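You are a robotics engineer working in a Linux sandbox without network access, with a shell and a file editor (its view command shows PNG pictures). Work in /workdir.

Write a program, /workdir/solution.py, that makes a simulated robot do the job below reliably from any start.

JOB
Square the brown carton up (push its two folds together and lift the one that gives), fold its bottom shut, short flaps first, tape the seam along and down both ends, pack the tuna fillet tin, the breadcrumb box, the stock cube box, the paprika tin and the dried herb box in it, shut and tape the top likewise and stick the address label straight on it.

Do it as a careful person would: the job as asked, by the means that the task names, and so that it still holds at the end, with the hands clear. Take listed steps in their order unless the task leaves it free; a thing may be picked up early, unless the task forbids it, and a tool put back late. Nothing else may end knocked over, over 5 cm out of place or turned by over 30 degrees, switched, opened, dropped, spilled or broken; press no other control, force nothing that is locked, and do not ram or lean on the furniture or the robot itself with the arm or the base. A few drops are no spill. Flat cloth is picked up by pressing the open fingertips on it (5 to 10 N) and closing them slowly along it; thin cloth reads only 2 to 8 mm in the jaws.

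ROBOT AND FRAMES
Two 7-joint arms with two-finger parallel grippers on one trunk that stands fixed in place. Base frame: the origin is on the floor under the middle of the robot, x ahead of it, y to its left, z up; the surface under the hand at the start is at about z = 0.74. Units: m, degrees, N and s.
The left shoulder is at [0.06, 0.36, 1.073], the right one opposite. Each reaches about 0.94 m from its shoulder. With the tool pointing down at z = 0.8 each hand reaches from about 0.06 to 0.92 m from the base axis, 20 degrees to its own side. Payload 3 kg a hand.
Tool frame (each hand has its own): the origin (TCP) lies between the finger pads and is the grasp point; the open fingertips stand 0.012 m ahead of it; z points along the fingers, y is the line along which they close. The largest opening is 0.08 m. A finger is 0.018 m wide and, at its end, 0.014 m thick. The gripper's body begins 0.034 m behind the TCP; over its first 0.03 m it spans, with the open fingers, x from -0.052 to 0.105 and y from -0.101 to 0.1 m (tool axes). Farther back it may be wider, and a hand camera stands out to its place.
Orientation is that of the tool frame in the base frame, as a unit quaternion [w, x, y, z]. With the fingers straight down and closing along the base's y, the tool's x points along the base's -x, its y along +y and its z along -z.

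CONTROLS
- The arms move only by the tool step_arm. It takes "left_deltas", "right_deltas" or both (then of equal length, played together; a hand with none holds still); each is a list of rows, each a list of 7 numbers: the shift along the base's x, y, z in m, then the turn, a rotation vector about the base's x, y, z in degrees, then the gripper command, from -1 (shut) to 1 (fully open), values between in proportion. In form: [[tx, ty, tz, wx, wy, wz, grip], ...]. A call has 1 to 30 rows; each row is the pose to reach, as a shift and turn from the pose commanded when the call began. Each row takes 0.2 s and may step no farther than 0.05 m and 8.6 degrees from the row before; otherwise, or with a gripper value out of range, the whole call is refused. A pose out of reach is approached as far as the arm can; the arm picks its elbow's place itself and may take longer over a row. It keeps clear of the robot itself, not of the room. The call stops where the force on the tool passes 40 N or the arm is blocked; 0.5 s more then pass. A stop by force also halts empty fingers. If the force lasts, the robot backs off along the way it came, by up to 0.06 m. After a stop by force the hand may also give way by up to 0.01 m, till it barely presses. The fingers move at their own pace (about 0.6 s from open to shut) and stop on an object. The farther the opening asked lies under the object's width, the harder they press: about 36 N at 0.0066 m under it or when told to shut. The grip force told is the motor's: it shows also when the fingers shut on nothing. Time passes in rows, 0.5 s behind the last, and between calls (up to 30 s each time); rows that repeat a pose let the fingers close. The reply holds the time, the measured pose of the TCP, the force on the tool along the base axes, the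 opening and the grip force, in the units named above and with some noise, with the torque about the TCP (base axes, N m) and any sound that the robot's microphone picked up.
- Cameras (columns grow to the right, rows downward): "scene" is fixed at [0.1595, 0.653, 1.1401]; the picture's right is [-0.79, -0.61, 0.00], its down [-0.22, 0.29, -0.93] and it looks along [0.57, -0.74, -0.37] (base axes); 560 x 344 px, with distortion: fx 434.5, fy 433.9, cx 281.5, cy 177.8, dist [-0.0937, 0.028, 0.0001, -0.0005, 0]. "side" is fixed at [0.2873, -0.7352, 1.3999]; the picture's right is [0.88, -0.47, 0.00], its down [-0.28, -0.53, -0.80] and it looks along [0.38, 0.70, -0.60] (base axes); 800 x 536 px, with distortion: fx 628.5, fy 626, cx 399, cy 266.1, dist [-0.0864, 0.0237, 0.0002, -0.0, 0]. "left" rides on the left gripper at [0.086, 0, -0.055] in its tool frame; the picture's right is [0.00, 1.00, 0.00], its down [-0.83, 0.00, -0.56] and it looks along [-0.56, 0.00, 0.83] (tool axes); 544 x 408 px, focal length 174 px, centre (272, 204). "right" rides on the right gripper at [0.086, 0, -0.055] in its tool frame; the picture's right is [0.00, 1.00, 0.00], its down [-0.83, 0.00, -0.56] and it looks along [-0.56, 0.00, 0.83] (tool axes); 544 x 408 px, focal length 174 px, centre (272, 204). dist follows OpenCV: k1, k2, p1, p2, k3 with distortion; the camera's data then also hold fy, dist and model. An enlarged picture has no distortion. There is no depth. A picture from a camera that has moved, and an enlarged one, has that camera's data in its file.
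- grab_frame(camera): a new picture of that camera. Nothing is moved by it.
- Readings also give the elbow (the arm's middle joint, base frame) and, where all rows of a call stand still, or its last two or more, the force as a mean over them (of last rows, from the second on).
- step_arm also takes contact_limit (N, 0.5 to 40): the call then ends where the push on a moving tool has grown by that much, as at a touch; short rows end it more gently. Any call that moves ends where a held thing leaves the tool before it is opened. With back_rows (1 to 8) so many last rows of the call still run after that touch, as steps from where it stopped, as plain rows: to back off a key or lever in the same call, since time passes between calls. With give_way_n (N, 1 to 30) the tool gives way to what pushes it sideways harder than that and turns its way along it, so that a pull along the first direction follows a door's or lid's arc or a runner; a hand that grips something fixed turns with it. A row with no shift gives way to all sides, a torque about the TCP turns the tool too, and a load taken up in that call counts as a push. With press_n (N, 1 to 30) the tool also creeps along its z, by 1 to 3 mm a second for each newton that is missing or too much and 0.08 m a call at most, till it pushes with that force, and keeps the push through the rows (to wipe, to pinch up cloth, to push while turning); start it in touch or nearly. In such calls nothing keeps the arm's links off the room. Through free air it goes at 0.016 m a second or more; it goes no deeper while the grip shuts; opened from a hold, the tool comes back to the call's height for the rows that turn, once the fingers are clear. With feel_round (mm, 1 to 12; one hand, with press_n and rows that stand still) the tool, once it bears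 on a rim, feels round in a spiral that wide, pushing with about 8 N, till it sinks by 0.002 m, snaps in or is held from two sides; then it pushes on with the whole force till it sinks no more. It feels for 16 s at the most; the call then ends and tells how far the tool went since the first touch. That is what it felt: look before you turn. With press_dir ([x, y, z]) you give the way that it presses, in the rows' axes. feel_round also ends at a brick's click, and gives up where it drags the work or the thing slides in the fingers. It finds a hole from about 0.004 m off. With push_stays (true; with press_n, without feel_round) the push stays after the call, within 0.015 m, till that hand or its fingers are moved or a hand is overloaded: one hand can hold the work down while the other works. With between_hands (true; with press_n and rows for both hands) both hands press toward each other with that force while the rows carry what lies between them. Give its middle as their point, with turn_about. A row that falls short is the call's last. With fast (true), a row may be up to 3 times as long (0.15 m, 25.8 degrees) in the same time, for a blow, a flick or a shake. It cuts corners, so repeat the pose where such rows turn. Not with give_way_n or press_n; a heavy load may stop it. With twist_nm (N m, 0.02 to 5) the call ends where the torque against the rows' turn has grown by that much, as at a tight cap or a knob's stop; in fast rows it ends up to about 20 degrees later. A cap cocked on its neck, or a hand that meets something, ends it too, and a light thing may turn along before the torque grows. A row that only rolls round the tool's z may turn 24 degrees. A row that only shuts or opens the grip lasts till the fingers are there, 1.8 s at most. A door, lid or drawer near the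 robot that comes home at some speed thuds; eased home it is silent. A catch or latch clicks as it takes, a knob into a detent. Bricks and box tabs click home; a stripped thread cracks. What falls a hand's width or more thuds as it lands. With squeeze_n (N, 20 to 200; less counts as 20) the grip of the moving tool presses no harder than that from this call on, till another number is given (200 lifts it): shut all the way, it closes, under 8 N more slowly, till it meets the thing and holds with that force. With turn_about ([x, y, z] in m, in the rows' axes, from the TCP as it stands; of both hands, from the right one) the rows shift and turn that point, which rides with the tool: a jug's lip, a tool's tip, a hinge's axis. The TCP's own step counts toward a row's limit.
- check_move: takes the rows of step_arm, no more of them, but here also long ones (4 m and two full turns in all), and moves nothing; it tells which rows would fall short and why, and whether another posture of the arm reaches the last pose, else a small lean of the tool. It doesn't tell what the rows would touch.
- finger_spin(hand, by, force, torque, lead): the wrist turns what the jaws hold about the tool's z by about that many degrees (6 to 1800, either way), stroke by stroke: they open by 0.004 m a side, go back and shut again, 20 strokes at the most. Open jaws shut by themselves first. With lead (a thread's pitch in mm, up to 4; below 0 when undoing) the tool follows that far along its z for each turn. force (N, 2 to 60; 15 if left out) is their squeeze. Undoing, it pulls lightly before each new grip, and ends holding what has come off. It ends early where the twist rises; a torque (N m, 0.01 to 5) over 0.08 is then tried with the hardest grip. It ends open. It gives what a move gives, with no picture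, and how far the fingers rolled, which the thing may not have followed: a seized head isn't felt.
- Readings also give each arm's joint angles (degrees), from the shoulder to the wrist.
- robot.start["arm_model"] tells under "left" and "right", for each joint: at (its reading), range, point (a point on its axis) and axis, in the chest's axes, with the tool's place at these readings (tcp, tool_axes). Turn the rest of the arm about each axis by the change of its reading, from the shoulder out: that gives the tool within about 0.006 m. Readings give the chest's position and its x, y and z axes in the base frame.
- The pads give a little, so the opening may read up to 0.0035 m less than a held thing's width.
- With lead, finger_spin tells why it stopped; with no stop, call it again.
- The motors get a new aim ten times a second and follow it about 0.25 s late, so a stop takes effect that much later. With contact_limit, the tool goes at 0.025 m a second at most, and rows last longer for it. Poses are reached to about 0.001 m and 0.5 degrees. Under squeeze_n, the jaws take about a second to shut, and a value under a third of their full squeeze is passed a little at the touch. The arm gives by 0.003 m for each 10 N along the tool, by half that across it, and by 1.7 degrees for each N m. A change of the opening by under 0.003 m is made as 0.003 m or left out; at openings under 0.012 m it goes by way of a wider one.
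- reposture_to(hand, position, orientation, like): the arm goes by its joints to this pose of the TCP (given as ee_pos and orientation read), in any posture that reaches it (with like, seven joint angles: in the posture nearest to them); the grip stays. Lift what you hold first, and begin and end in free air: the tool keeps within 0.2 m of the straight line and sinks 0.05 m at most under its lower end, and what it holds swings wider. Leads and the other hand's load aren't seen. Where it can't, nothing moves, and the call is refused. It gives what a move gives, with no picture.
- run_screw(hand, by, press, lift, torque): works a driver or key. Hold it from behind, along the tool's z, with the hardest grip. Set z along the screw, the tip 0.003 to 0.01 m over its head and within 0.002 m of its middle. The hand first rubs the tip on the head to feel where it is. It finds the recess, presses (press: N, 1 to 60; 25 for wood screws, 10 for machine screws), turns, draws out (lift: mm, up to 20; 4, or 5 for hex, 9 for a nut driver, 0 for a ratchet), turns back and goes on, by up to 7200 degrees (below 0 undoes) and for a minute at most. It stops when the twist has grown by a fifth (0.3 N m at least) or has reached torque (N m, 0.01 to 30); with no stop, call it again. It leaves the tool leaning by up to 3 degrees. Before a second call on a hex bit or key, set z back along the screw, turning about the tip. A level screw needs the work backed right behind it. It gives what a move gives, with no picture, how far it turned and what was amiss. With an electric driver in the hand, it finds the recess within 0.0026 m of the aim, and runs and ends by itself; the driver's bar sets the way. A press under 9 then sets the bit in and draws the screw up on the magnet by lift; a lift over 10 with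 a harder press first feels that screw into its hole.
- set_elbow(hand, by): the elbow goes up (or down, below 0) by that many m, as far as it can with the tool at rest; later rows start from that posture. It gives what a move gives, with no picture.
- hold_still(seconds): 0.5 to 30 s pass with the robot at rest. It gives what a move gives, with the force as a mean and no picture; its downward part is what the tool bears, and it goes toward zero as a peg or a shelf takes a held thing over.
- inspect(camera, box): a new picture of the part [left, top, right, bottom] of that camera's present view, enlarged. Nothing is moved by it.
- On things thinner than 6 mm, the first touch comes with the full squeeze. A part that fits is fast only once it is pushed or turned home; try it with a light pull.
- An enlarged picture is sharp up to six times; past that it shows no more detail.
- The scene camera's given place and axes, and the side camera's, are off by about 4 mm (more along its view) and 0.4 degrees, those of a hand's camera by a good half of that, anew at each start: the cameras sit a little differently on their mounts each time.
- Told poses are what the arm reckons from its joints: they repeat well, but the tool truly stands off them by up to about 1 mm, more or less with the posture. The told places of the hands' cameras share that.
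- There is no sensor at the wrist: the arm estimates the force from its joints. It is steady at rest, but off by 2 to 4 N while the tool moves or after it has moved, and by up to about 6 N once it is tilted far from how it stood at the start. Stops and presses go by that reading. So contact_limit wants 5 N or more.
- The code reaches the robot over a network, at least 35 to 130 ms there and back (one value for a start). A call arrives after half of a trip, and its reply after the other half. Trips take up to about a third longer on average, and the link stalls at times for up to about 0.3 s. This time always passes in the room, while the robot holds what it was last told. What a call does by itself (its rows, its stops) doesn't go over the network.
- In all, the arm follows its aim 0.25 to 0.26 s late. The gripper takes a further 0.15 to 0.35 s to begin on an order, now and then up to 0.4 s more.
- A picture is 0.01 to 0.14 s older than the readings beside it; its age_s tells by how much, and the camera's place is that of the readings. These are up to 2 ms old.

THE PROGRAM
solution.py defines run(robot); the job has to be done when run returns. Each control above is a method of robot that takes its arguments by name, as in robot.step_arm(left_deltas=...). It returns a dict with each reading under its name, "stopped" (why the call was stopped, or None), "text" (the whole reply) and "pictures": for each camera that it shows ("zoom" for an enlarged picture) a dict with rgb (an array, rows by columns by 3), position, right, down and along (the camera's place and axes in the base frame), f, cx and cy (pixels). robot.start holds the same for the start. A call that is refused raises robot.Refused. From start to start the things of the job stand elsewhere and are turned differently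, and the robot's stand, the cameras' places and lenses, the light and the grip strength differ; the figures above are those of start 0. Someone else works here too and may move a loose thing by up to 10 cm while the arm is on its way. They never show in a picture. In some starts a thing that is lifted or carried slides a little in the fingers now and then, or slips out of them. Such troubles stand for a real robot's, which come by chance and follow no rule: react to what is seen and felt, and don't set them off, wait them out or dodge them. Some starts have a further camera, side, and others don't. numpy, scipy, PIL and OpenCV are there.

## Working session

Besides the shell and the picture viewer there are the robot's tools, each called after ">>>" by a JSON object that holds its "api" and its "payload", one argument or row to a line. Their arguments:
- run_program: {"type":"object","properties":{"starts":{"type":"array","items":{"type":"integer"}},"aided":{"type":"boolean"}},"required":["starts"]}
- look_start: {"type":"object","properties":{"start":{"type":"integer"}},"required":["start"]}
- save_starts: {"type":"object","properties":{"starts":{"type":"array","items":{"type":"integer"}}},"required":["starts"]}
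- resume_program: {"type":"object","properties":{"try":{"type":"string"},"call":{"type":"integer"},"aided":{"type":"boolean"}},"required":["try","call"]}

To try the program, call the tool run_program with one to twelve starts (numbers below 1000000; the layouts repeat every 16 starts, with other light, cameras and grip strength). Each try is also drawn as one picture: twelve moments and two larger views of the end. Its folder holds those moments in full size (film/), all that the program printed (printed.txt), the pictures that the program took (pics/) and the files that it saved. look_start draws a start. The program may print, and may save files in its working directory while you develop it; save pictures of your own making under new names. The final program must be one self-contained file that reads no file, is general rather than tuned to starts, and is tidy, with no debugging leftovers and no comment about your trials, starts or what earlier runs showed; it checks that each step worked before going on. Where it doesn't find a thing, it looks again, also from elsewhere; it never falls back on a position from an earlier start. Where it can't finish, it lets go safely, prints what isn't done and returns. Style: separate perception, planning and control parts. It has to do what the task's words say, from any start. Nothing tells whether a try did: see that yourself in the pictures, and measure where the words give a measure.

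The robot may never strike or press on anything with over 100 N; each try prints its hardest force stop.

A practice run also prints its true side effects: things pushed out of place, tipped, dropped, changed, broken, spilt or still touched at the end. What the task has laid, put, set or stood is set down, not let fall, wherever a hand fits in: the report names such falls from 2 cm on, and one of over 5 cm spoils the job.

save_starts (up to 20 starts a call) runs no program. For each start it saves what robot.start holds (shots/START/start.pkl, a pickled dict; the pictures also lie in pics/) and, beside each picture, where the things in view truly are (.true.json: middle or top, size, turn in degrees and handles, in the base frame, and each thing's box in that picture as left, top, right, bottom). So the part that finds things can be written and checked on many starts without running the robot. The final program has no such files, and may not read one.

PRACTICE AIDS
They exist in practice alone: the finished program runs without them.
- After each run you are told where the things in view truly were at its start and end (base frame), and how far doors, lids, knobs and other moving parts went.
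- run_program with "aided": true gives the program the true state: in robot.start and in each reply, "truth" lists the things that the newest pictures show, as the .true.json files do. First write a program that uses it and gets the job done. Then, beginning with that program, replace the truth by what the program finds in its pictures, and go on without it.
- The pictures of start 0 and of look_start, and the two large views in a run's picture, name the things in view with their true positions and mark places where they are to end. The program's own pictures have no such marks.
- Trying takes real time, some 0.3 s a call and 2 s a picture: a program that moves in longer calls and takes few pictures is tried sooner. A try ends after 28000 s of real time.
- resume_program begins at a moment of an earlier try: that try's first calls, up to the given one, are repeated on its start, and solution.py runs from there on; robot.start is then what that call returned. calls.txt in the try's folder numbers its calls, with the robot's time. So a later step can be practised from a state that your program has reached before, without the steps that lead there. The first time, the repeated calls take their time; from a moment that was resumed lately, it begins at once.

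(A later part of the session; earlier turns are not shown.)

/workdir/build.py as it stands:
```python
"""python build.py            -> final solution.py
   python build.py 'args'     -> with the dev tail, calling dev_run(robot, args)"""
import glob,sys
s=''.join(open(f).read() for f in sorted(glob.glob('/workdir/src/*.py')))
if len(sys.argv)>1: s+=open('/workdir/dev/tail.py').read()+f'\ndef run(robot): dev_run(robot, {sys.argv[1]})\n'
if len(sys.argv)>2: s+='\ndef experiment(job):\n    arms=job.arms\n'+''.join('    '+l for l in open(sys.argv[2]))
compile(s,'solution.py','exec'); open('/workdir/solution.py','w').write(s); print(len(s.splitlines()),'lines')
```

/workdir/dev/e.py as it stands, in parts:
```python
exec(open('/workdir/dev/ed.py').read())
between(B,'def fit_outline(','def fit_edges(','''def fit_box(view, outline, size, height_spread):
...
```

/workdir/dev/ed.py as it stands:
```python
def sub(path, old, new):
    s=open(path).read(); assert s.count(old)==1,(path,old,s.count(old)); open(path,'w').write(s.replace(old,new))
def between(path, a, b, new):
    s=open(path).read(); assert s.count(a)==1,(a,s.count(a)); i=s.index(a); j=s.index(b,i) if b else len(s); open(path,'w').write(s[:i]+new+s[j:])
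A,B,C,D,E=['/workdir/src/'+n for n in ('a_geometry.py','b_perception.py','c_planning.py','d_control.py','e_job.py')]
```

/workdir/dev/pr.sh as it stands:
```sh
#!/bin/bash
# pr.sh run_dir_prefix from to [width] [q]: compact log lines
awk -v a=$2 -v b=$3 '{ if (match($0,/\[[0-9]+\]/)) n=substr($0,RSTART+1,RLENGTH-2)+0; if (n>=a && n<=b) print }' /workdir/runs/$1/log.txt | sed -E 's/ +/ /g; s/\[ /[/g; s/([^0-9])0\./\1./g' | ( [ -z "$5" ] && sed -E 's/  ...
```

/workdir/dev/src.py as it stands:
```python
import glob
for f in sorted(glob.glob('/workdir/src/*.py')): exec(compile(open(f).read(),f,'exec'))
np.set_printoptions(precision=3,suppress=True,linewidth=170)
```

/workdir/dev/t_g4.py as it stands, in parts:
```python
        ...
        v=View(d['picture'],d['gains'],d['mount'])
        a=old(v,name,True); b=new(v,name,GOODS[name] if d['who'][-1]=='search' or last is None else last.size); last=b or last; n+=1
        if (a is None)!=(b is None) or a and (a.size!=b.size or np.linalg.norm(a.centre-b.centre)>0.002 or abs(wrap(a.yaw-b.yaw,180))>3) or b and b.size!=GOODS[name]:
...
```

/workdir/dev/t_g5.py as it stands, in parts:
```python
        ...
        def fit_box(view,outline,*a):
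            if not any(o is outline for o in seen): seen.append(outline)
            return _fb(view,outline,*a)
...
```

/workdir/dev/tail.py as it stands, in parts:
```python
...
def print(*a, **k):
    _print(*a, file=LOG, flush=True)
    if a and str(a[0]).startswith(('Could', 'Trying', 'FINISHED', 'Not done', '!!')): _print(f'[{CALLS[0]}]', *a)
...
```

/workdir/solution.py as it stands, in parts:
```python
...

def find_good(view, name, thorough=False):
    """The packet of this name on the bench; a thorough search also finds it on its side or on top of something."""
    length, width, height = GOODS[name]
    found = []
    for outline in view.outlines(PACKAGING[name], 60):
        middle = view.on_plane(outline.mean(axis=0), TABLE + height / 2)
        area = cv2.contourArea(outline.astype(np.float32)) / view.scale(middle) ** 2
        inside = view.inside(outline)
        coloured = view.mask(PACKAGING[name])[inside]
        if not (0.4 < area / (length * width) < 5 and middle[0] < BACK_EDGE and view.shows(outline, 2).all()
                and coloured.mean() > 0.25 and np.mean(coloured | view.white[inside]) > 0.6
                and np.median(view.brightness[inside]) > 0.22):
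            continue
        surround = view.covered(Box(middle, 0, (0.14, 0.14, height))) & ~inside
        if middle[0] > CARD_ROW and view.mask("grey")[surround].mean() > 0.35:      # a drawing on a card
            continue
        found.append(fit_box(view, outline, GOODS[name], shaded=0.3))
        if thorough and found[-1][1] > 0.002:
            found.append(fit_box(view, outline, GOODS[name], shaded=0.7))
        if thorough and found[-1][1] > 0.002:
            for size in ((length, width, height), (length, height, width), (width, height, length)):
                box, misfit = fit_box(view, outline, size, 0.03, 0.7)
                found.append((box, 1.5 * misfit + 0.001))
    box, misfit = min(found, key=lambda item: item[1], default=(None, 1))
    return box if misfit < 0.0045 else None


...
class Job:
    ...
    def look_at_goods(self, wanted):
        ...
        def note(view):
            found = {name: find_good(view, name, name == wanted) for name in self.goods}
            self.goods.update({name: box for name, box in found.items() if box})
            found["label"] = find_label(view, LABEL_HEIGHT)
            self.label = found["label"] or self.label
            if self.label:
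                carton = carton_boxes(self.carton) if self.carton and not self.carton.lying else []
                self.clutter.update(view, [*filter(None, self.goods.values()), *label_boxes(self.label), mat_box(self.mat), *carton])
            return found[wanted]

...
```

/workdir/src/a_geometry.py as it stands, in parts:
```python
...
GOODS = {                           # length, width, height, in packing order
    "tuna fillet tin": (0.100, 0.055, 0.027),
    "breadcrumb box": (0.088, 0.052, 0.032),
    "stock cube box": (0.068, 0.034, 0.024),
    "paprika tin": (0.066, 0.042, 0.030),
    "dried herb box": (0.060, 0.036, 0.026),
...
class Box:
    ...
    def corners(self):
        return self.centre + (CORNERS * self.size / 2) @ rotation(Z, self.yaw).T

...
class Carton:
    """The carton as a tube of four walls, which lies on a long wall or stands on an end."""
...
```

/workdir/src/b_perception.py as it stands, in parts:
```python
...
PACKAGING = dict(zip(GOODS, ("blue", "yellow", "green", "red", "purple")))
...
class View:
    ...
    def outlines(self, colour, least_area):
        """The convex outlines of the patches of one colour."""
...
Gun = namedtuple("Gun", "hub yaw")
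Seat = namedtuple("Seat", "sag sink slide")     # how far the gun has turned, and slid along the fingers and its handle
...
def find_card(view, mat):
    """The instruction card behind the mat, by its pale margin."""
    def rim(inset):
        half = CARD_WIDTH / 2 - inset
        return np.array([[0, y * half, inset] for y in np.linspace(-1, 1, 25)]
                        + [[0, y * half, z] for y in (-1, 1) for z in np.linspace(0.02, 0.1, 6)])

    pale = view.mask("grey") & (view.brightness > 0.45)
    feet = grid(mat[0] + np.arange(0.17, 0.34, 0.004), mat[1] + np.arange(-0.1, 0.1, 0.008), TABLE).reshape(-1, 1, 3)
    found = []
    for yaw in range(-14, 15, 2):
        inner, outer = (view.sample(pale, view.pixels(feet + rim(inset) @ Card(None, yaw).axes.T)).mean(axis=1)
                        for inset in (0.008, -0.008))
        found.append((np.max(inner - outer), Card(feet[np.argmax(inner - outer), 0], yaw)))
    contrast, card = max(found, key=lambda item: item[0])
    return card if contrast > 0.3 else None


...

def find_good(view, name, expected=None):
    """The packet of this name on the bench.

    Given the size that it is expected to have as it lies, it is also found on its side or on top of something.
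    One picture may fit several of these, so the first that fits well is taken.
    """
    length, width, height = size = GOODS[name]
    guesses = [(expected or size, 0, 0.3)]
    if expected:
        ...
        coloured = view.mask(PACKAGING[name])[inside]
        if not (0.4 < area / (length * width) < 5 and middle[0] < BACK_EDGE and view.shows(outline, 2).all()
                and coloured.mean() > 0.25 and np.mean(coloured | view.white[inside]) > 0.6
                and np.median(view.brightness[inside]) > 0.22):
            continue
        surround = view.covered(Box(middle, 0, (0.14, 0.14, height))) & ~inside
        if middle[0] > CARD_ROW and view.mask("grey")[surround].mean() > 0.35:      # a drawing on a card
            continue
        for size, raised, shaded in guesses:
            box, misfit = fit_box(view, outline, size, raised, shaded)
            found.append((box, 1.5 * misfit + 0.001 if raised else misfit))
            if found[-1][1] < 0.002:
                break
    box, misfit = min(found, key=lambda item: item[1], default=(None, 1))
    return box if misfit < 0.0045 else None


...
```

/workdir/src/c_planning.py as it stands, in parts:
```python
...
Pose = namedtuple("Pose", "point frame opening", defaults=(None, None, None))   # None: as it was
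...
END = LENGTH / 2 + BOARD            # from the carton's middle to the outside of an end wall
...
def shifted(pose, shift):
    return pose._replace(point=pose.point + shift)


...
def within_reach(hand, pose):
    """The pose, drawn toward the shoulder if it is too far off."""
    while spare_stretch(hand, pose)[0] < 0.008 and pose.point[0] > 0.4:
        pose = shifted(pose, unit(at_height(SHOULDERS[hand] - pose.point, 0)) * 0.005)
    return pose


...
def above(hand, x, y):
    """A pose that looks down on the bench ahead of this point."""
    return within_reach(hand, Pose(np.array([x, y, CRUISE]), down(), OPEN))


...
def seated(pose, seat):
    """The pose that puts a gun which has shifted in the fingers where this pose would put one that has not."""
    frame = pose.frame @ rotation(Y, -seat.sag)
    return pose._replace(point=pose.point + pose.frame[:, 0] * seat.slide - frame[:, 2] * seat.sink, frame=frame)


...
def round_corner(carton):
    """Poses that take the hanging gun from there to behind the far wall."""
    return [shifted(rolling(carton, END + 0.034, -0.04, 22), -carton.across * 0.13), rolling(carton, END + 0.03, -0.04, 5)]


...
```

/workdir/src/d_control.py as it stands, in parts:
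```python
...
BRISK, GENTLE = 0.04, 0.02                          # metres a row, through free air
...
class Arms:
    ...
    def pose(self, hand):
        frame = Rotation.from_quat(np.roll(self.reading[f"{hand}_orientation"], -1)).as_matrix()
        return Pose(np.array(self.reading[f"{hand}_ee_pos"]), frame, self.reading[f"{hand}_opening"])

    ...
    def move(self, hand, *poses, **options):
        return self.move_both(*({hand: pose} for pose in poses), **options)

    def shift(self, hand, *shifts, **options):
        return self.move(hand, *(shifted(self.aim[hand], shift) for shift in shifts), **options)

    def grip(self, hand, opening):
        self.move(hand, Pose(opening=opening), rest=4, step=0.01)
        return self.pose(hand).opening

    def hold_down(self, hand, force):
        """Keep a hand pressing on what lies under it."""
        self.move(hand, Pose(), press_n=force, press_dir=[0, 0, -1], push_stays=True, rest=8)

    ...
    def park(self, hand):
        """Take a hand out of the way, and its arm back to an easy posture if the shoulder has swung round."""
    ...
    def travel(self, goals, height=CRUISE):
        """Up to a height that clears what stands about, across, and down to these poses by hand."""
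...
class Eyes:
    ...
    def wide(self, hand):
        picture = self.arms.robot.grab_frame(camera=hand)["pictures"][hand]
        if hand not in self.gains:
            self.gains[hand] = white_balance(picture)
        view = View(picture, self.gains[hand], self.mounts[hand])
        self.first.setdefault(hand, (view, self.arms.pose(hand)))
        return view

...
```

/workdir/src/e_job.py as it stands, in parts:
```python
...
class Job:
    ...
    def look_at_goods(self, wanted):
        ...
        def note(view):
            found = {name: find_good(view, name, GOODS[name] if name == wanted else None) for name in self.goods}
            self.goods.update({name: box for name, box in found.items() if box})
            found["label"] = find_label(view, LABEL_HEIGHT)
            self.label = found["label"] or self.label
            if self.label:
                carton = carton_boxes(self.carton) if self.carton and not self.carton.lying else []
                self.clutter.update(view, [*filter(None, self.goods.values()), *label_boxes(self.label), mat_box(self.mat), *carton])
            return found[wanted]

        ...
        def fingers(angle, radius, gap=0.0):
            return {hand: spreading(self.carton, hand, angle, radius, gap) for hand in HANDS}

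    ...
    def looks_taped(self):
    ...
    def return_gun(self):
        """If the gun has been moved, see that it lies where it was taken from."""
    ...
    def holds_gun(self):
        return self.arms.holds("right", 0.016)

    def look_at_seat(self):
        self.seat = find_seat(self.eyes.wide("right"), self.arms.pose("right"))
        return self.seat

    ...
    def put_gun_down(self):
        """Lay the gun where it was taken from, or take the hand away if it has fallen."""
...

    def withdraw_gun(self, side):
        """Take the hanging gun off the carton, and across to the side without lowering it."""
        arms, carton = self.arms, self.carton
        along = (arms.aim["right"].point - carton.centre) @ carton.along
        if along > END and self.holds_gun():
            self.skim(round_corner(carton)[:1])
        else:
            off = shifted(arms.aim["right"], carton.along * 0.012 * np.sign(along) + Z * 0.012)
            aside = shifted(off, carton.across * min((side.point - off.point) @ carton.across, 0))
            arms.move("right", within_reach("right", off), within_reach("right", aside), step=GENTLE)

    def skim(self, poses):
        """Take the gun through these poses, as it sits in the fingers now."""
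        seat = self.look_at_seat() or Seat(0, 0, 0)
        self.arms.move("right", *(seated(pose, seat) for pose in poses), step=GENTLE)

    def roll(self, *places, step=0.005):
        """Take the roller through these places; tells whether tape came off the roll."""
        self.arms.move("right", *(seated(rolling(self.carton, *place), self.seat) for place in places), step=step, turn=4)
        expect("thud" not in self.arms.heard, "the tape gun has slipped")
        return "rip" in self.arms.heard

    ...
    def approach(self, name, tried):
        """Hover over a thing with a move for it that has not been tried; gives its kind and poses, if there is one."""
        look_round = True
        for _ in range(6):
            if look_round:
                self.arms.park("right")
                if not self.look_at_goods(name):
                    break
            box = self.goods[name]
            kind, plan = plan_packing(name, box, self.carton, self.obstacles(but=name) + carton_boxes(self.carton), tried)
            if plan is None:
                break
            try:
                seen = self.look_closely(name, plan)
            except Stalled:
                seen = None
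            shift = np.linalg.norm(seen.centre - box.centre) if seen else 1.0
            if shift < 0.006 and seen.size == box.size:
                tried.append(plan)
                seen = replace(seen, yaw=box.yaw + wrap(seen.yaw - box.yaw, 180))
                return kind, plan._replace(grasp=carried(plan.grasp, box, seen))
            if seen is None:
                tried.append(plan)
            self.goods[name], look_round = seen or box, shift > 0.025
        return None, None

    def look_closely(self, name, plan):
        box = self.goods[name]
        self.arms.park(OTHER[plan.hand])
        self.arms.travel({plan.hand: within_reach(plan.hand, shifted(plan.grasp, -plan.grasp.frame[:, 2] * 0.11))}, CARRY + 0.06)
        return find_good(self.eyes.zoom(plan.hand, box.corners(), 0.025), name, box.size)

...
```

View /workdir/v/a.png

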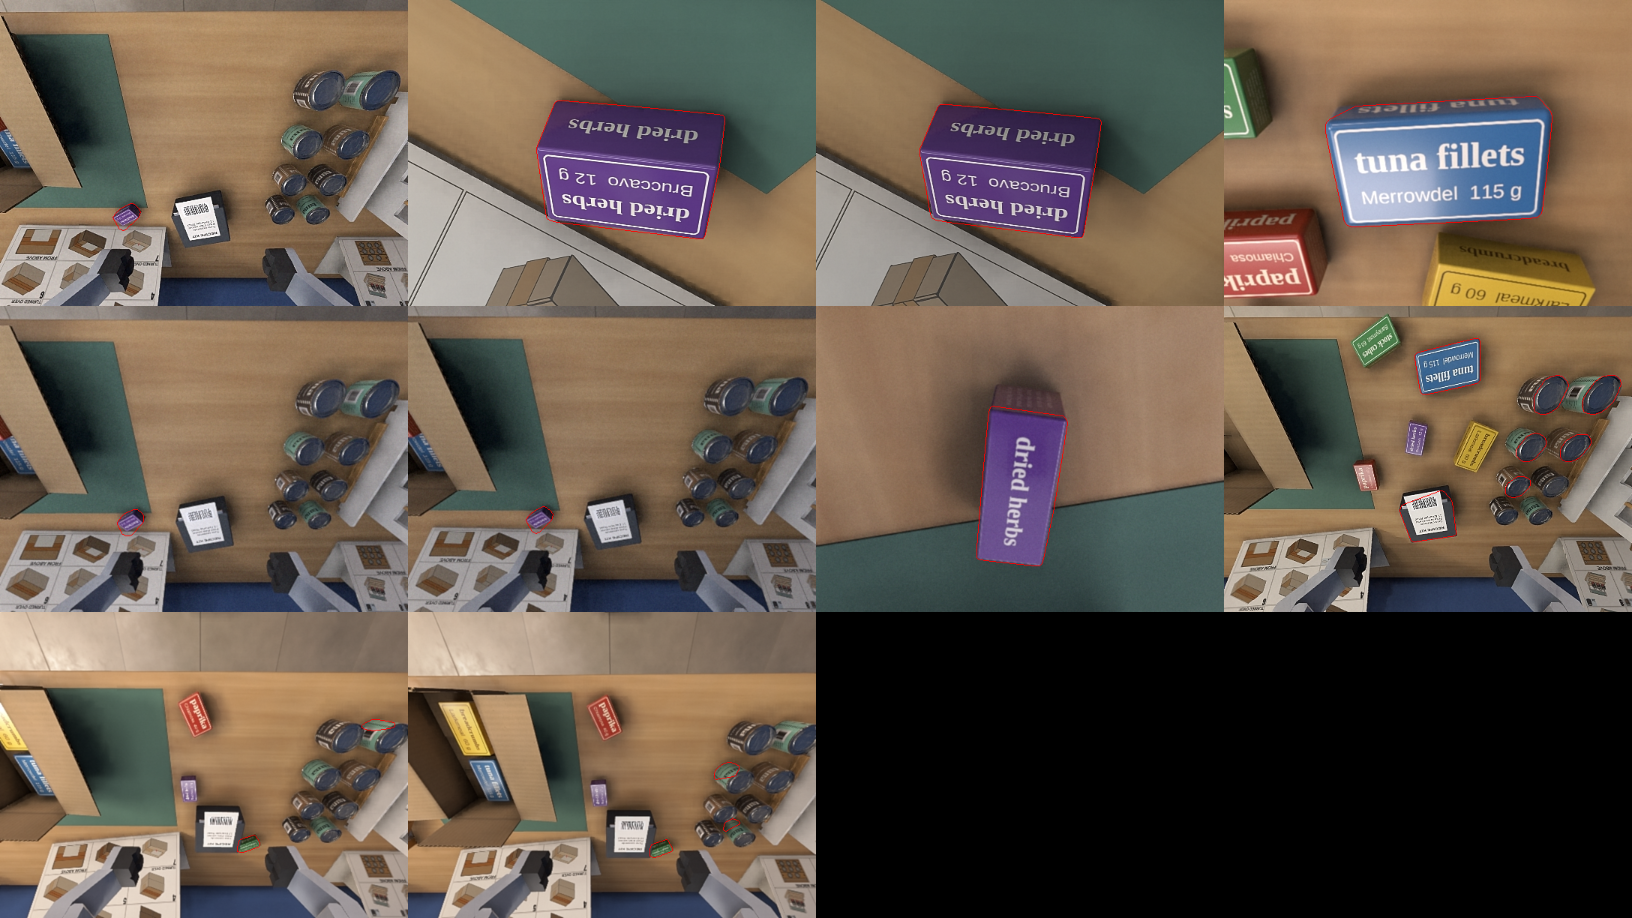

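```bash
cd /workdir; cat > /tmp/e1.py <<'EOF'
exec(open('/workdir/dev/ed.py').read())
between(B, 'def find_good(view, name, expected=None):', '    found = []\n    for outline in view.outlines(PACKAGING', '''def find_good(view, name, thorough=False):
    """The packet of this name on the bench; a thorough search also finds it tipped over or on top of something."""
    length, width, height = flat = GOODS[name]
    on_side, on_end = (length, height, width), (width, height, length)
    # How it may lie: its size, how far it may be raised, how much of its sides may not show, and how unlikely that is.
    guesses = [(flat, 0, 0.3, 0), (flat, 0, 0.7, 0), (on_side, 0, 0.9, 0.001), (on_end, 0, 0.7, 0.002),
               (flat, 0.03, 0.7, 0.0015), (on_side, 0.03, 0.7, 0.002)]
''')
sub(B, '''        for size, raised, shaded in guesses:
            box, misfit = fit_box(view, outline, size, raised, shaded)
            found.append((box, 1.5 * misfit + 0.001 if raised else misfit))
            if found[-1][1] < 0.002:
                break
''', '''        for size, raised, shaded, penalty in guesses:
            box, misfit = fit_box(view, outline, size, raised, shaded)
            found.append((box, misfit + penalty))
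            if not thorough or misfit + penalty < 0.002:
                break
''')
sub(E, '''find_good(view, name, GOODS[name] if name == wanted else None)''', '''find_good(view, name, name == wanted)''')
sub(E, '''box.corners(), 0.025), name, box.size)''', '''box.corners(), 0.025), name, True)''')
EOF
python /tmp/e1.py; cd dev; sed -i "s/b=new(v,name,GOODS\[name\] if d\['who'\]\[-1\]=='search' or last is None else last.size)/b=new(v,name,True)/" t_g4.py
(python t_g4.py '094*' '08[2-4]*' > /tmp/o1.txt &  python t_g4.py '08[5-8]*' '080*' > /tmp/o2.txt; wait); cat /tmp/o1.txt /tmp/o2.txt
```

```text
083_start108 303 search stock c old ([0.932, 0.094, 0.752], 122, (0.068, 0.034, 0.024)) new ([0.923, 0.091, 0.757], 120, (0.068, 0.024, 0.034))
083_start108 363 search stock c old ([0.936, 0.095, 0.752], 137, (0.068, 0.034, 0.024)) new ([0.923, 0.09, 0.757], 119, (0.068, 0.024, 0.034))
083_start108 383 search stock c old ([0.931, 0.094, 0.752], 120, (0.068, 0.034, 0.024)) new ([0.922, 0.091, 0.757], 119, (0.068, 0.024, 0.034))
083_start108 450 search stock c old ([0.933, 0.094, 0.752], 123, (0.068, 0.034, 0.024)) new ([0.923, 0.09, 0.757], 119, (0.068, 0.024, 0.034))
083_start108 491 search stock c old ([0.933, 0.094, 0.752], 124, (0.068, 0.034, 0.024)) new ([0.923, 0.09, 0.757], 122, (0.068, 0.024, 0.034))
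083_start108 531 search stock c old ([0.936, 0.095, 0.752], 139, (0.068, 0.034, 0.024)) new ([0.923, 0.09, 0.757], 125, (0.068, 0.024, 0.034))
083_start108 552 search stock c old ([0.931, 0.094, 0.752], 120, (0.068, 0.034, 0.024)) new ([0.922, 0.091, 0.757], 125, (0.068, 0.024, 0.034))
083_start108 572 search stock c old ([0.932, 0.093, 0.752], 124, (0.068, 0.034, 0.024)) new ([0.922, 0.09, 0.757], 120, (0.068, 0.024, 0.034))
083_start108 592 search stock c old ([0.935, 0.095, 0.752], 137, (0.068, 0.034, 0.024)) new ([0.922, 0.09, 0.757], 121, (0.068, 0.024, 0.034))
083_start108 632 search stock c old ([0.931, 0.094, 0.752], 121, (0.068, 0.034, 0.024)) new ([0.921, 0.091, 0.757], 123, (0.068, 0.024, 0.034))
083_start108 659 search stock c old ([0.932, 0.094, 0.752], 123, (0.068, 0.034, 0.024)) new ([0.922, 0.092, 0.757], 124, (0.068, 0.024, 0.034))
083_start108 800 search stock c old ([0.934, 0.095, 0.752], 137, (0.068, 0.034, 0.024)) new ([0.922, 0.09, 0.757], 121, (0.068, 0.024, 0.034))
083_start108 840 search stock c old ([0.93, 0.094, 0.752], 120, (0.068, 0.034, 0.024)) new ([0.921, 0.091, 0.757], 123, (0.068, 0.024, 0.034))
094_start146 344 search paprika old ([0.855, 0.169, 0.755], 64, (0.066, 0.042, 0.03)) new ([0.844, 0.166, 0.761], 75, (0.066, 0.03, 0.042))
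094_start146 346 look_c paprika old ([0.847, 0.161, 0.775], 79, (0.042, 0.03, 0.066)) new ([0.848, 0.167, 0.761], 79, (0.066, 0.03, 0.042))
094_start146 349 look_c paprika old ([0.847, 0.17, 0.761], 75, (0.066, 0.03, 0.042)) new ([0.848, 0.17, 0.761], 79, (0.066, 0.03, 0.042))
094_start146 352 look_c paprika old None new ([0.847, 0.167, 0.761], 80, (0.066, 0.03, 0.042))
094_start146 354 search paprika old ([0.854, 0.169, 0.755], 67, (0.066, 0.042, 0.03)) new ([0.844, 0.166, 0.761], 76, (0.066, 0.03, 0.042))
094_start146 356 look_c paprika old ([0.847, 0.161, 0.774], 80, (0.042, 0.03, 0.066)) new ([0.848, 0.167, 0.761], 80, (0.066, 0.03, 0.042))
094_start146 359 look_c paprika old ([0.848, 0.17, 0.761], 82, (0.066, 0.03, 0.042)) new ([0.848, 0.17, 0.761], 80, (0.066, 0.03, 0.042))
094_start146 362 look_c paprika old ([0.847, 0.161, 0.777], 80, (0.042, 0.03, 0.066)) new ([0.848, 0.167, 0.761], 80, (0.066, 0.03, 0.042))
094_start146 377 search paprika old ([0.855, 0.169, 0.755], 63, (0.066, 0.042, 0.03)) new ([0.844, 0.165, 0.761], 73, (0.066, 0.03, 0.042))
094_start146 379 look_c paprika old ([0.847, 0.161, 0.776], 80, (0.042, 0.03, 0.066)) new ([0.848, 0.167, 0.761], 80, (0.066, 0.03, 0.042))
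094_start146 382 look_c paprika old ([0.847, 0.17, 0.761], 75, (0.066, 0.03, 0.042)) new ([0.848, 0.17, 0.761], 80, (0.066, 0.03, 0.042))
094_start146 385 look_c paprika old None new ([0.847, 0.168, 0.761], 80, (0.066, 0.03, 0.042))
094_start146 387 search paprika old ([0.854, 0.169, 0.755], 63, (0.066, 0.042, 0.03)) new ([0.844, 0.165, 0.761], 73, (0.066, 0.03, 0.042))
094_start146 389 look_c paprika old ([0.847, 0.162, 0.774], 79, (0.042, 0.03, 0.066)) new ([0.848, 0.167, 0.761], 80, (0.066, 0.03, 0.042))
094_start146 392 look_c paprika old ([0.847, 0.17, 0.761], 74, (0.066, 0.03, 0.042)) new ([0.848, 0.17, 0.761], 79, (0.066, 0.03, 0.042))
094_start146 395 look_c paprika old ([0.846, 0.161, 0.777], 79, (0.042, 0.03, 0.066)) new ([0.848, 0.167, 0.761], 79, (0.066, 0.03, 0.042))
745
085_start115 294 search dried h old ([0.854, -0.108, 0.79], 21, (0.036, 0.026, 0.06)) new ([0.891, -0.131, 0.753], 133, (0.06, 0.036, 0.026))
086_start122 332 look_c dried h old ([0.674, -0.054, 0.753], 73, (0.06, 0.036, 0.026)) new ([0.675, -0.047, 0.758], 72, (0.06, 0.026, 0.036))
088_start134 219 search tuna fi old ([0.581, 0.088, 0.87], 101, (0.055, 0.027, 0.1)) new ([0.571, 0.103, 0.754], 100, (0.1, 0.055, 0.027))
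583
```

```bash
cd /workdir; cat > /tmp/e1.py <<'EOF'
exec(open('/workdir/dev/ed.py').read())
sub(E, '''            if seen is None:
                tried.append(plan)
''', '''            if seen is None or seen.size != box.size and not look_round:
                tried.append(plan)
''')
between(E, '    def withdraw_gun(self, side):', '    def roll(self', '''    def withdraw_gun(self, side):
        """Take the hanging gun off the carton and down to this pose; on the way it has room to slide in the fingers."""
        arms, carton, high = self.arms, self.carton, shifted(side, Z * 0.085)
        along = (arms.aim["right"].point - carton.centre) @ carton.along
        if along > END and self.holds_gun():
            self.skim(round_corner(carton)[:1])
        else:
            off = shifted(arms.aim["right"], carton.along * 0.012 * np.sign(along) + Z * 0.012)
            way = high.point - off.point
            aside = shifted(off, carton.across * min(way @ carton.across, 0) + Z * max(way[2], 0))
            arms.move("right", within_reach("right", off), within_reach("right", aside), step=GENTLE)
        if self.holds_gun():
            self.skim([high])
            self.skim([side], step=0.005, contact_limit=10)

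    def skim(self, poses, step=GENTLE, **options):
        """Take the gun through these poses, as it sits in the fingers now."""
        seat = self.look_at_seat() or Seat(0, 0, 0)
        self.arms.move("right", *(seated(pose, seat) for pose in poses), step=step, **options)

''')
sub(D, '''        self.move(hand, Pose(opening=opening), rest=4, step=0.01)
        return self.pose(hand).opening
''', '''        try:
            self.move(hand, Pose(opening=opening), rest=4, step=0.01)
        except Stalled:     # a jolt halts the fingers
            self.move(hand, Pose(opening=opening), rest=4, step=0.01)
        return self.pose(hand).opening
''')
EOF
python /tmp/e1.py; cat dev/t_sw.py | head -40; dev/pr.sh 094_start137 138 175 200 q | grep -E "withdraw|skim|put_gun|seat"; dev/pr.sh 094_start137 400 520 200 q | grep -E "withdraw|skim|put_gun|seat"
```

```text
import kin
exec(open('src.py').read())
a=kin.ARM['right']
ang=np.radians(np.arange(0,360,15))
def disc(c,r,zs): return np.array([[c[0]+r*np.cos(t),c[1]+r*np.sin(t),z] for t in ang for z in zs])
G=np.concatenate([disc((0.073,0.025),0.054,(-0.031,0,0.02)),disc((0.1765,-0.036),0.013,(-0.031,0,0.025)),grid(np.linspace(-0.12,0.17,20),[-0.012,0.012],0).reshape(-1,3),grid(np.linspace(0.05,0.18,10),[-0.04,0.03],-0.03).reshape(-1,3),grid(np.linspace(0.05,0.18,10),[-0.04,0.03],0.025).reshape(-1,3)])
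def gun_pts(p,R,s): return p+(G+[s,0,0])@(R@down().T).T
def interp(a,b):
    s,e=[np.r_[p.point,attitude('right',p.frame)] for p in (a,b)]
    return [((s+(e-s)*t)[:3],frame_of((s+(e-s)*t)[3:])) for t in np.linspace(0,1,8)[1:]]
for y,x,yaw,of,sl in ((-0.195,0.637,0,True,0),(-0.195,0.637,0,True,0.08),(-0.33,0.64,3,False,0),(-0.33,0.64,-3,True,0.08)):
    c=Carton(x,y,yaw,on_flaps=of); P=[seated(p,Seat(0,0,sl)) for p in gun_swing(c)+(round_corner(c) if sl==0 else [])]
    box=Box(at_height(c.centre,(MAT+c.lid[2])/2),c.yaw,(2*END,WIDTH+2*BOARD,c.lid[2]-MAT))
    g=Pose(np.array([0.7,y-0.35,0.796]),down(10)); q,e=a.ik(g.point,g.frame,[-19,56,-17,79,20,48,-43]); print(y,x,yaw,of,sl); prev=g
    L=hand_points(on_lid(c,-0.07,0,-0.006,45))
    for i,p in enumerate(P):
        ps=interp(prev,p)
        r=a.path(ps,q); q=r[-1][0]; prev=p; J=a.fk(q,True)[2]
        gp=np.concatenate([gun_pts(*s,sl) for s in ps]); hp=np.concatenate([hand_points(Pose(s[0],s[1],0.022)) for s in ps])
        dl=np.linalg.norm(np.r_[gp,hp][::3,None]-L[None],axis=2).min()
        print('  ',p.point,np.round(q).astype(int),'e%.4f m%d gun %.3f hand %.3f left %.3f low %.3f %.3f spare %.3f ymin %.3f xmax %.3f'%(max(e for _,e in r),a.margin(q),box.distance(gp).min(),box.distance(hp).min(),dl,gp[:,2].min()-TABLE,hp[:,2].min()-TABLE,spare_reach('right',p),gp[:,1].min()-y,gp[:,0].max()),J[5].round(2))
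 [157] withdraw_gun R p[.37 -.476 1.034] F[-2 0 -3] o22 g44 q-30,9,-21,135,48,119,-18 
 find_seat [158] [-2.475 -.007 . ]
 [159] skim R p[.606 -.525 .922] F[-2 0 -4] o22 g43 q-10,45,-19,77,29,109,14 
 [160] skim R p[.609 -.544 .789] F[-1 1 -4] o22 g44 q-1,34,-17,118,16,33,-29 
 find_seat [161] [-.463 -.003 . ]
 [162] skim R p[.749 -.633 .792] F[-1 1 -4] o22 g44 q-12,56,-13,74,14,51,-39 
 [163] put_gun_down R p[.75 -.635 .772] F[0 0 3] o22 g44 q-13,59,-12,73,14,50,-39 
 [164] put_gun_down R p[.75 -.635 .772] F[-1 2 1] o50 g0 q-13,59,-12,73,14,50,-39 
 [165] put_gun_down R p[.749 -.634 1.05 ] F[-1 0 0] o50 g0 q-13,39,-14,65,10,77,-36 
 find_seat [402] [.085 -.004 . ]
 find_seat [404] [.026 -.004 . ]
 find_seat [416] [-.137 -.004 . ]
 [457] withdraw_gun R p[.391 -.461 .968] F[-2 1 -4] o22 g44 q-15,21,-31,133,52,117,-23 
 find_seat [458] [-1.922 -.007 . ]
 [459] skim R p[.606 -.514 .916] F[-2 1 -3] o22 g44 q1,47,-32,79,33,108,8 
 [460] skim R p[.609 -.53 .79 ] F[-2 0 -3] o22 g44 q12,36,-28,118,29,34,-36 
 find_seat [461] [-.58 -.004 . ]
 [462] skim R p[.75 -.634 .792] F[0 1 -3] o22 g44 q-5,59,-23,73,24,53,-45 
 [463] put_gun_down R p[.751 -.635 .772] F[1 0 3] o22 g45 q-6,61,-22,72,25,52,-45 
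 [464] put_gun_down R p[.75 -.635 .772] F[0 0 0] o50 g0 q-6,61,-22,72,25,52,-45 
 [465] put_gun_down R p[.75 -.635 1.051] F[0 -1 -1] o50 g0 q-4,42,-28,64,19,78,-42 
```

```bash
cd /workdir; cat > /tmp/exp.py <<'EOF'
job.carton = Carton(0.6346, -0.2111, 3.2, 90.4, on_flaps=True, flaps=(90,) * 4)
job.gun = job.gun_home = Gun(np.array([.823, -.503, .79]), 15.3)
arms.aim['left'] = arms.aim['left']._replace(opening=0.06)
job.put_gun_down()
arms.shift("left", (Z + Y) * 0.05, Z * 0.12 + Y * 0.12)
job.return_gun()
print('!! taped', job.looks_taped())
EOF
python build.py 'first=99,setup=resumed("/workdir/runs/094_start136/state4.pkl")' /tmp/exp.py
```

```text
2180 lines
```

>>> {"api": "resume_program", "payload": {
  "try": "094_start136",
  "call": 187
}}

```text
start 136: the program ran to its end; ended at 463 s after 44 calls; force stops 1, the hardest at 40 N; side effects: none; picture: runs/095_start136/film.png
truly, at the start (base frame, m): brown carton middle [0.636, -0.111, 0.744], turned -80.0 degrees; tuna fillet tin middle [0.563, 0.252, 0.753], turned -81.0 degrees; brown carton inside top [0.597, -0.117, 0.82], turned -80.0 degrees; breadcrumb box middle [0.673, 0.251, 0.756], turned 54.0 degrees; stock cube box middle [0.57, 0.124, 0.752], turned -85.0 degrees; paprika tin middle [0.658, 0.084, 0.755], turned -112.0 degrees; dried herb box middle [0.812, 0.249, 0.753], turned 90.0 degrees; address label middle [0.834, 0.126, 0.815], turned -109.0 degrees; slim hot pepper tuna can middle [0.605, 0.363, 0.768], turned -65.0 degrees; slim sweet corn tuna can middle [0.688, 0.363, 0.768], turned -65.0 degrees; slim sweet corn tuna can middle [0.605, 0.445, 0.768], turned -125.0 degrees; slim sweet pepper tuna can middle [0.688, 0.445, 0.768], turned -45.0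 degrees; slim sweet pepper tuna can middle [0.771, 0.363, 0.768], turned -125.0 degrees; brown carton back bottom flap middle [0.578, -0.272, 0.753], turned to 0.0 degrees (shut 90.0, open 0.0); brown carton right bottom flap middle [0.587, -0.306, 0.746], turned to -0.0 degrees (shut 90.0, open 0.0); brown carton back wall middle [0.661, -0.259, 0.753], turned to 178.0 degrees (shut 90.0, open 0.0)
truly, at the end (base frame, m): brown carton middle [0.63, -0.128, 0.863], turned -176.0 degrees; tuna fillet tin middle [0.563, 0.252, 0.753], turned -81.0 degrees; brown carton inside top [0.635, -0.205, 0.903], turned -176.0 degrees; breadcrumb box middle [0.673, 0.251, 0.756], turned 54.0 degrees; stock cube box middle [0.57, 0.124, 0.752], turned -85.0 degrees; paprika tin middle [0.658, 0.084, 0.755], turned -112.0 degrees; dried herb box middle [0.812, 0.249, 0.753], turned 90.0 degrees; address label middle [0.834, 0.126, 0.815], turned -109.0 degrees; brown carton front bottom flap middle [0.633, -0.166, 0.909], turned to 90.3 degrees (shut 90.0, open 0.0); brown carton left bottom flap middle [0.709, -0.2, 0.905], turned to 89.9 degrees (shut 90.0, open 0.0); brown carton right bottom flap middle [0.562, -0.21, 0.905], turned to 89.9 degrees (shut 90.0, open 0.0); red plug middle [0.575, -0.675, 0.746], turned -90.0 degrees; video lamp middle [0.815, -0.735, 0.842], turned -90.0 degrees; brown carton back bottom flap middle [0.639, -0.243, 0.909], turned to 90.0 degrees (shut 90.0, open 0.0); red lead middle [0.678, -0.745, 0.743]; brown carton left wall middle [0.747, -0.197, 0.863], turned to 90.2 degrees (shut 90.0, open 0.0)
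truly, parts that move: brown carton back bottom flap turns from 90 (shut) to 0 (open) degrees: 0 at the start, -87.1 to 90.3 on the way, 90 at the end; brown carton right bottom flap turns from 90 (shut) to 0 (open) degrees: -0 at the start, -0 to 120.7 on the way, 89.9 at the end; brown carton back wall turns from 90 (shut) to 0 (open) degrees: 178 at the start, 45 to 178 on the way, 89.8 at the end; brown carton right wall turns from 90 (shut) to 0 (open) degrees: 2 at the start, 2 to 135 on the way, 90.2 at the end; brown carton back top flap turns from 90 (shut) to 0 (open) degrees: 0 at the start, -0.3 to 5.6 on the way, 0.6 at the end; brown carton right top flap turns from 90 (shut) to 0 (open) degrees: -0 at the start, -0 to -0 on the way, -0 at the end; brown carton front bottom flap turns from 90 (shut) to 0 (open) degrees: 0 at the start, -89.7 to 90.3 on the way, 90.3 at the end; brown carton left wall turns from 90 (shut) to 0 (open) degrees: 2 at the start, 2 to 90.3 on the way, 90.2 at the end
[44] !! taped True
```

```bash
cd /workdir; dev/pr.sh 095_start136 0 25 200 q
```

```text
 [1] withdraw_gun R p[.384 -.389 1.04 ] F[0 1 -5] o22 g40 q-28,2,-11,143,54,113,-15 
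 find_seat [2] [-4.907 -.006 . ]
 [3] skim R p[.64 -.368 1.04 ] F[-2 0 -6] o22 g40 q-20,33,-3,101,76,113,44 
 find_seat [4] [1.021 -.001 .001]
 [5] skim R p[.639 -.369 1.03 ] F[-1 1 2] o24 g40 q-20,34,-3,101,75,112,44 heard: thud stopped in row 4 (right hand): the force on the tool changed by as much as was asked; the 
 find_seat [6] [. . .086]
 [7] skim R p[.526 -.436 .812] F[0 0 -1] o22 g40 q-4,18,-5,140,3,25,-9 
 [8] skim R p[.524 -.441 .795] F[-1 0 1] o22 g40 q-5,20,-4,142,4,18,-13 
 find_seat [9] [. . .085]
 [10] skim R p[.677 -.569 .794] F[-2 0 -2] o22 g40 q-17,41,-2,103,1,37,-35 
 [11] put_gun_down R p[.677 -.569 .768] F[-2 0 1] o22 g39 q-18,43,-1,103,2,32,-36 
 [12] put_gun_down R p[.677 -.569 .767] F[-1 0 0] o50 g0 q-18,44,-1,102,2,34,-36 
 [13] put_gun_down R p[.677 -.569 1.049] F[-2 0 1] o50 g0 q-17,19,-2,96,1,65,-35 
 [14] L p[.651 -.032 1.037] F[-1 -1 2] o60 g0 q8,23,23,103,47,41,-93 
 [15] search R p[.66 -.51 1.05] F[-1 0 0] o80 g0 q-12,13,-2,105,0,62,-14 
 find_gun [16] Gun(hub=array([.845, -.492, .79 ]), yaw=np.float64(17.07149983238957))
 [17] search R p[.66 -.51 1.05] F[-1 0 0] o80 g0 q-12,13,-2,105,0,62,-14 
 find_gun [18] Gun(hub=array([.845, -.492, .79 ]), yaw=np.float64(17.07521601638597))
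 [19] take_gun R p[.774 -.54 .92 ] F[-2 0 1] o50 g0 q-14,42,0,78,0,60,-31 
 find_gun [20] Gun(hub=array([.845, -.49 , .79 ]), yaw=np.float64(17.239827996371233))
 [21] take_gun R p[.783 -.535 .815] F[-2 -1 0] o50 g0 q-14,53,0,75,-1,52,-30 
 [22] take_gun R p[.783 -.535 .771] F[-1 -1 1] o50 g0 q-14,58,0,73,-1,48,-30 
 [23] take_gun R p[.783 -.535 .771] F[-1 -1 1] o22 g40 q-14,58,0,73,-1,49,-30 
 [24] take_gun R p[.783 -.536 .795] F[-2 0 -5] o22 g40 q-14,56,0,74,-1,51,-30 
 find_seat [25] [-1.187 -.005 . ]
```

```bash
cd /workdir; cat > /tmp/exp.py <<'EOF'
job.survey_stub = None
arms.park('right'); arms.travel({'right': above('right', 0.6, -0.3)})
job.card = find_card(job.eyes.wide('right'), job.mat); print('!! card', job.card)
arms.park('right')
EOF
python build.py 'first=10,last=11,setup=resumed("/workdir/runs/094_start146/state10.pkl")' /tmp/exp.py
```

```text
2177 lines
```

>>> {"api": "resume_program", "payload": {
  "try": "094_start146",
  "call": 342
}}

```text
start 146: the program ran to its end; ended at 1563 s after 401 calls; force stops 0; side effects: none; picture: runs/096_start146/film.png
truly, at the start (base frame, m): brown carton middle [0.71, -0.24, 0.744], turned -57.0 degrees; tuna fillet tin middle [0.567, 0.155, 0.753], turned 94.0 degrees; brown carton inside top [0.677, -0.262, 0.82], turned -57.0 degrees; breadcrumb box middle [0.68, 0.085, 0.756], turned -113.0 degrees; stock cube box middle [0.661, -0.015, 0.752], turned 171.0 degrees; paprika tin middle [0.803, 0.175, 0.755], turned 84.0 degrees; dried herb box middle [0.556, 0.008, 0.753], turned 7.0 degrees; address label middle [0.785, 0.039, 0.815], turned -101.0 degrees; brown carton left bottom flap middle [0.624, -0.254, 0.75], turned to 0.0 degrees (shut 90.0, open 0.0);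 brown carton front bottom flap middle [0.639, -0.286, 0.744], turned to 0.0 degrees (shut 90.0, open 0.0); brown carton back bottom flap middle [0.72, -0.412, 0.753], turned to 0.0 degrees (shut 90.0, open 0.0); brown carton left wall middle [0.691, -0.211, 0.75], turned to 2.0 degrees (shut 90.0, open 0.0); brown carton right bottom flap middle [0.743, -0.439, 0.746], turned to -0.0 degrees (shut 90.0, open 0.0); brown carton back wall middle [0.791, -0.366, 0.753], turned to 178.0 degrees (shut 90.0, open 0.0); brown carton left top flap middle [0.758, -0.168, 0.75], turned to 0.0 degrees (shut 90.0, open 0.0); brown carton front top flap middle [0.78, -0.195, 0.744], turned to 0.0 degrees (shut 90.0, open 0.0)
truly, at the end (base frame, m): brown carton middle [0.64, -0.219, 0.79], turned 0.0 degrees; tuna fillet tin middle [0.695, -0.295, 0.763], turned 0.0 degrees; brown carton inside top [0.64, -0.296, 0.75], turned 0.0 degrees; breadcrumb box middle [0.591, -0.296, 0.766], turned 0.0 degrees; stock cube box middle [0.641, -0.346, 0.757], turned 180.0 degrees; paprika tin middle [0.646, -0.306, 0.798], turned 90.0 degrees; dried herb box middle [0.642, -0.245, 0.759], turned 0.0 degrees; address label middle [0.785, 0.039, 0.815], turned -101.0 degrees; brown carton back top flap middle [0.642, -0.411, 0.838], turned to -85.1 degrees (shut 90.0, open 0.0); stepped side middle [0.735, 0.51, 0.835], turned 0.0 degrees; stepped side middle [0.735, 0.465, 0.835], turned 0.0 degrees; red tape gun middle [0.787, -0.628, 0.769], turned 23.0 degrees; header sign middle [0.735, 0.42, 0.778], turned -180.0 degrees; red plug middle [0.576, -0.775, 0.746], turned -90.0 degrees; panel rest middle [0.735, 0.465, 0.75], turned -90.0 degrees; brown carton back wall middle [0.642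, -0.373, 0.789], turned to 90.7 degrees (shut 90.0, open 0.0)
truly, parts that move: brown carton left bottom flap turns from 90 (shut) to 0 (open) degrees: 0 at the start, 0 to 119.8 on the way, 89.7 at the end; brown carton front bottom flap turns from 90 (shut) to 0 (open) degrees: 0 at the start, -88.8 to 90.3 on the way, 89.9 at the end; brown carton back bottom flap turns from 90 (shut) to 0 (open) degrees: 0 at the start, -87.6 to 90.3 on the way, 89.9 at the end; brown carton left wall turns from 90 (shut) to 0 (open) degrees: 2 at the start, 2 to 135 on the way, 89.3 at the end; brown carton right bottom flap turns from 90 (shut) to 0 (open) degrees: -0 at the start, -0 to 120 on the way, 89.7 at the end; brown carton back wall turns from 90 (shut) to 0 (open) degrees: 178 at the start, 45 to 178 on the way, 90.7 at the end; brown carton left top flap turns from 90 (shut) to 0 (open) degrees: 0 at the start, 0 to 0 on the way, 0 at the end; brown carton front top flap turns from 90 (shut) to 0 (open) degrees: 0 at the start, -161.3 to 3.5 on the way, -84.2 at the end
[2] !! card Card(foot=array([ 0.975, -0.3  ,  0.74 ]), yaw=0)
[213] Could not pack the paprika tin: it does not get into the carton.
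[401] FINISHED 401
```

```bash
cd /workdir; dev/pr.sh 096_start146 0 401 110 | grep -vE "approach|LOCATE|locate|shows_inside" | awk '{k=$2; if (k!=p || k=="drag" || k=="pick" || k=="look_closely") print; p=k}' | head -150
```

```text
 [1] R p[.6 -.3 1.05] F[0 0 0] o78 g0 
!! card Card(foot=array([.975, -.3 , .74 ]), yaw=0)
 [3] R p[.639 -.62 1.079] F[0 0 0] o78 g0 
== 10 pack the paprika tin [3] t=750.9 real 5
 [4] search L p[.68 .07 1.05] F[-1 -1 0] o80 g0 
 [7] look_closely L p[.838 .177 .904] F[0 0 1] o0 g25 
 [9] drag L p[.84 .168 .846] F[-2 0 1] o0 g25 
 [10] drag L p[.841 .158 .802] F[-1 0 1] o0 g25 
 [11] drag L p[.841 .158 .797] F[-2 0 4] o0 g25 
 [12] drag L p[.826 .176 .797] F[0 -2 6] o0 g25 
 [13] drag L p[.824 .191 .892] F[0 0 1] o0 g25 
 [14] search L p[.679 .07 1.047] F[-1 1 1] o80 g0 
 [18] look_closely L p[.743 .148 .992] F[-1 0 2] o44 g0 
 [20] search L p[.68 .07 1.05] F[0 0 2] o80 g0 
 [26] look_closely L p[.831 .199 .891] F[0 1 1] o44 g0 
 [28] search L p[.681 .071 1.051] F[-3 0 1] o80 g0 
 lies_in [38] False
 [39] shove R p[.642 -.346 .877] F[0 1 1] o60 g0 
 [48] search L p[.68 .07 1.05] F[0 0 2] o80 g0 
 lies_in [58] False
 [59] shove R p[.641 -.342 .878] F[0 1 1] o60 g0 
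 [68] search L p[.68 .071 1.051] F[-1 0 1] o80 g0 
 lies_in [78] False
 [79] shove R p[.642 -.348 .877] F[0 0 1] o60 g0 
 [88] search L p[.68 .07 1.05] F[-1 0 2] o80 g0 
 lies_in [98] False
 [99] shove R p[.641 -.343 .877] F[1 0 2] o60 g0 
 [108] search L p[.68 .071 1.051] F[0 1 1] o80 g0 
 [112] look_closely L p[.742 .147 .995] F[0 1 2] o44 g0 
 [114] search L p[.68 .071 1.051] F[-1 0 0] o80 g0 
 lies_in [124] False
 [125] shove R p[.641 -.347 .878] F[2 0 2] o60 g0 
 [134] search L p[.68 .071 1.05 ] F[0 1 1] o80 g0 
 lies_in [144] False
 [145] shove R p[.642 -.342 .878] F[1 0 1] o60 g0 
 [154] search L p[.68 .071 1.051] F[-1 0 1] o80 g0 
 lies_in [165] False
 [166] shove R p[.642 -.348 .877] F[1 -1 2] o60 g0 
 [175] search L p[.68 .07 1.05] F[-1 0 2] o80 g0 
 lies_in [185] False
 [186] shove R p[.642 -.342 .878] F[1 0 1] o60 g0 
 [195] search L p[.68 .07 1.05] F[0 1 0] o80 g0 
 lies_in [205] False
 [206] shove R p[.641 -.348 .878] F[1 0 0] o60 g0 
Could not pack the paprika tin: it does not get into the carton.
 [214] let_go L p[.64 .619 1.079] F[-1 1 1] o80 g0 
 [221] search L p[.68 .07 1.05] F[0 0 0] o80 g0 
 lies_in [231] False
 [232] shove R p[.642 -.342 .878] F[0 0 0] o60 g0 
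 [241] search L p[.68 .07 1.05] F[-1 1 1] o80 g0 
 [247] look_closely L p[.832 .198 .892] F[-1 1 1] o44 g0 
 [249] search L p[.68 .07 1.05] F[-1 0 0] o80 g0 
 [253] look_closely L p[.74 .144 .995] F[0 2 0] o44 g0 
 [255] search L p[.68 .069 1.05 ] F[0 1 1] o80 g0 
 [259] look_closely L p[.742 .146 .993] F[-1 2 1] o80 g0 
 [261] search L p[.679 .069 1.05 ] F[0 2 1] o80 g0 
 [265] look_closely L p[.739 .144 .996] F[-1 0 1] o80 g0 
 [267] search L p[.68 .07 1.049] F[0 0 0] o80 g0 
 lies_in [277] False
 [278] shove R p[.641 -.348 .878] F[2 1 0] o60 g0 
 [287] search L p[.68 .07 1.05] F[0 2 1] o80 g0 
 lies_in [298] False
 [299] shove R p[.641 -.342 .878] F[1 0 2] o60 g0 
 [308] search L p[.68 .071 1.05 ] F[-1 1 -1] o80 g0 
 lies_in [318] False
 [319] shove R p[.64 -.348 .877] F[0 1 1] o60 g0 
 [328] search L p[.679 .071 1.049] F[0 0 1] o80 g0 
 [334] look_closely L p[.831 .199 .891] F[-1 0 2] o44 g0 
 [336] search L p[.68 .071 1.05 ] F[0 1 1] o80 g0 
 [340] look_closely L p[.735 .144 1. ] F[0 2 1] o44 g0 
 [342] search L p[.68 .071 1.05 ] F[0 1 1] o80 g0 
 [348] look_closely L p[.83 .187 .892] F[0 1 2] o44 g0 
 [350] pick L p[.83 .188 .831] F[1 1 0] o44 g0 
 [351] pick L p[.83 .188 .781] F[0 1 1] o44 g0 
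 [352] pick L p[.83 .188 .781] F[0 1 0] o29 g39 
 [353] pick L p[.83 .188 .86 ] F[0 1 0] o29 g39 
 [354] put L p[.564 -.102 .899] F[-1 2 0] o29 g39 
 [359] search L p[.665 .049 1.049] F[0 1 1] o80 g0 
 [362] look_closely L p[.64 .621 1.08 ] F[0 1 0] o80 g0 
 [363] look_closely R p[.566 -.101 .891] F[0 -1 2] o44 g0 
 [365] pick R p[.562 -.102 .831] F[0 0 2] o44 g0 
 [366] pick R p[.563 -.102 .781] F[1 1 1] o44 g0 
 [367] pick R p[.563 -.102 .781] F[1 1 1] o29 g39 
 [368] pick R p[.562 -.102 .861] F[1 1 0] o29 g39 
 [369] put R p[.64 -.243 .9 ] F[1 0 0] o29 g39 
 lies_in [375] True
 [376] shove R p[.641 -.341 .878] F[0 1 2] o60 g0 
== 11 pack the dried herb box [383] t=1523.5 real 644
 [385] search L p[.68 .07 1.05] F[1 2 1] o80 g0 
 [387] look_closely L p[.639 .621 1.08 ] F[0 1 0] o80 g0 
 [388] look_closely R p[.558 .008 .875] F[1 1 1] o74 g0 
 [390] pick R p[.557 .007 .815] F[1 0 1] o74 g0 
 [391] pick R p[.556 .007 .764] F[1 0 2] o74 g0 
 [392] pick R p[.556 .007 .764] F[1 0 1] o58 g39 
 [393] pick R p[.557 .007 .845] F[1 0 0] o58 g39 
 [394] put R p[.642 -.085 .899] F[0 0 0] o58 g39 
 lies_in [400] True
 [401] pack R p[.64 -.62 1.08] F[0 0 1] o70 g0 
FINISHED 401
```

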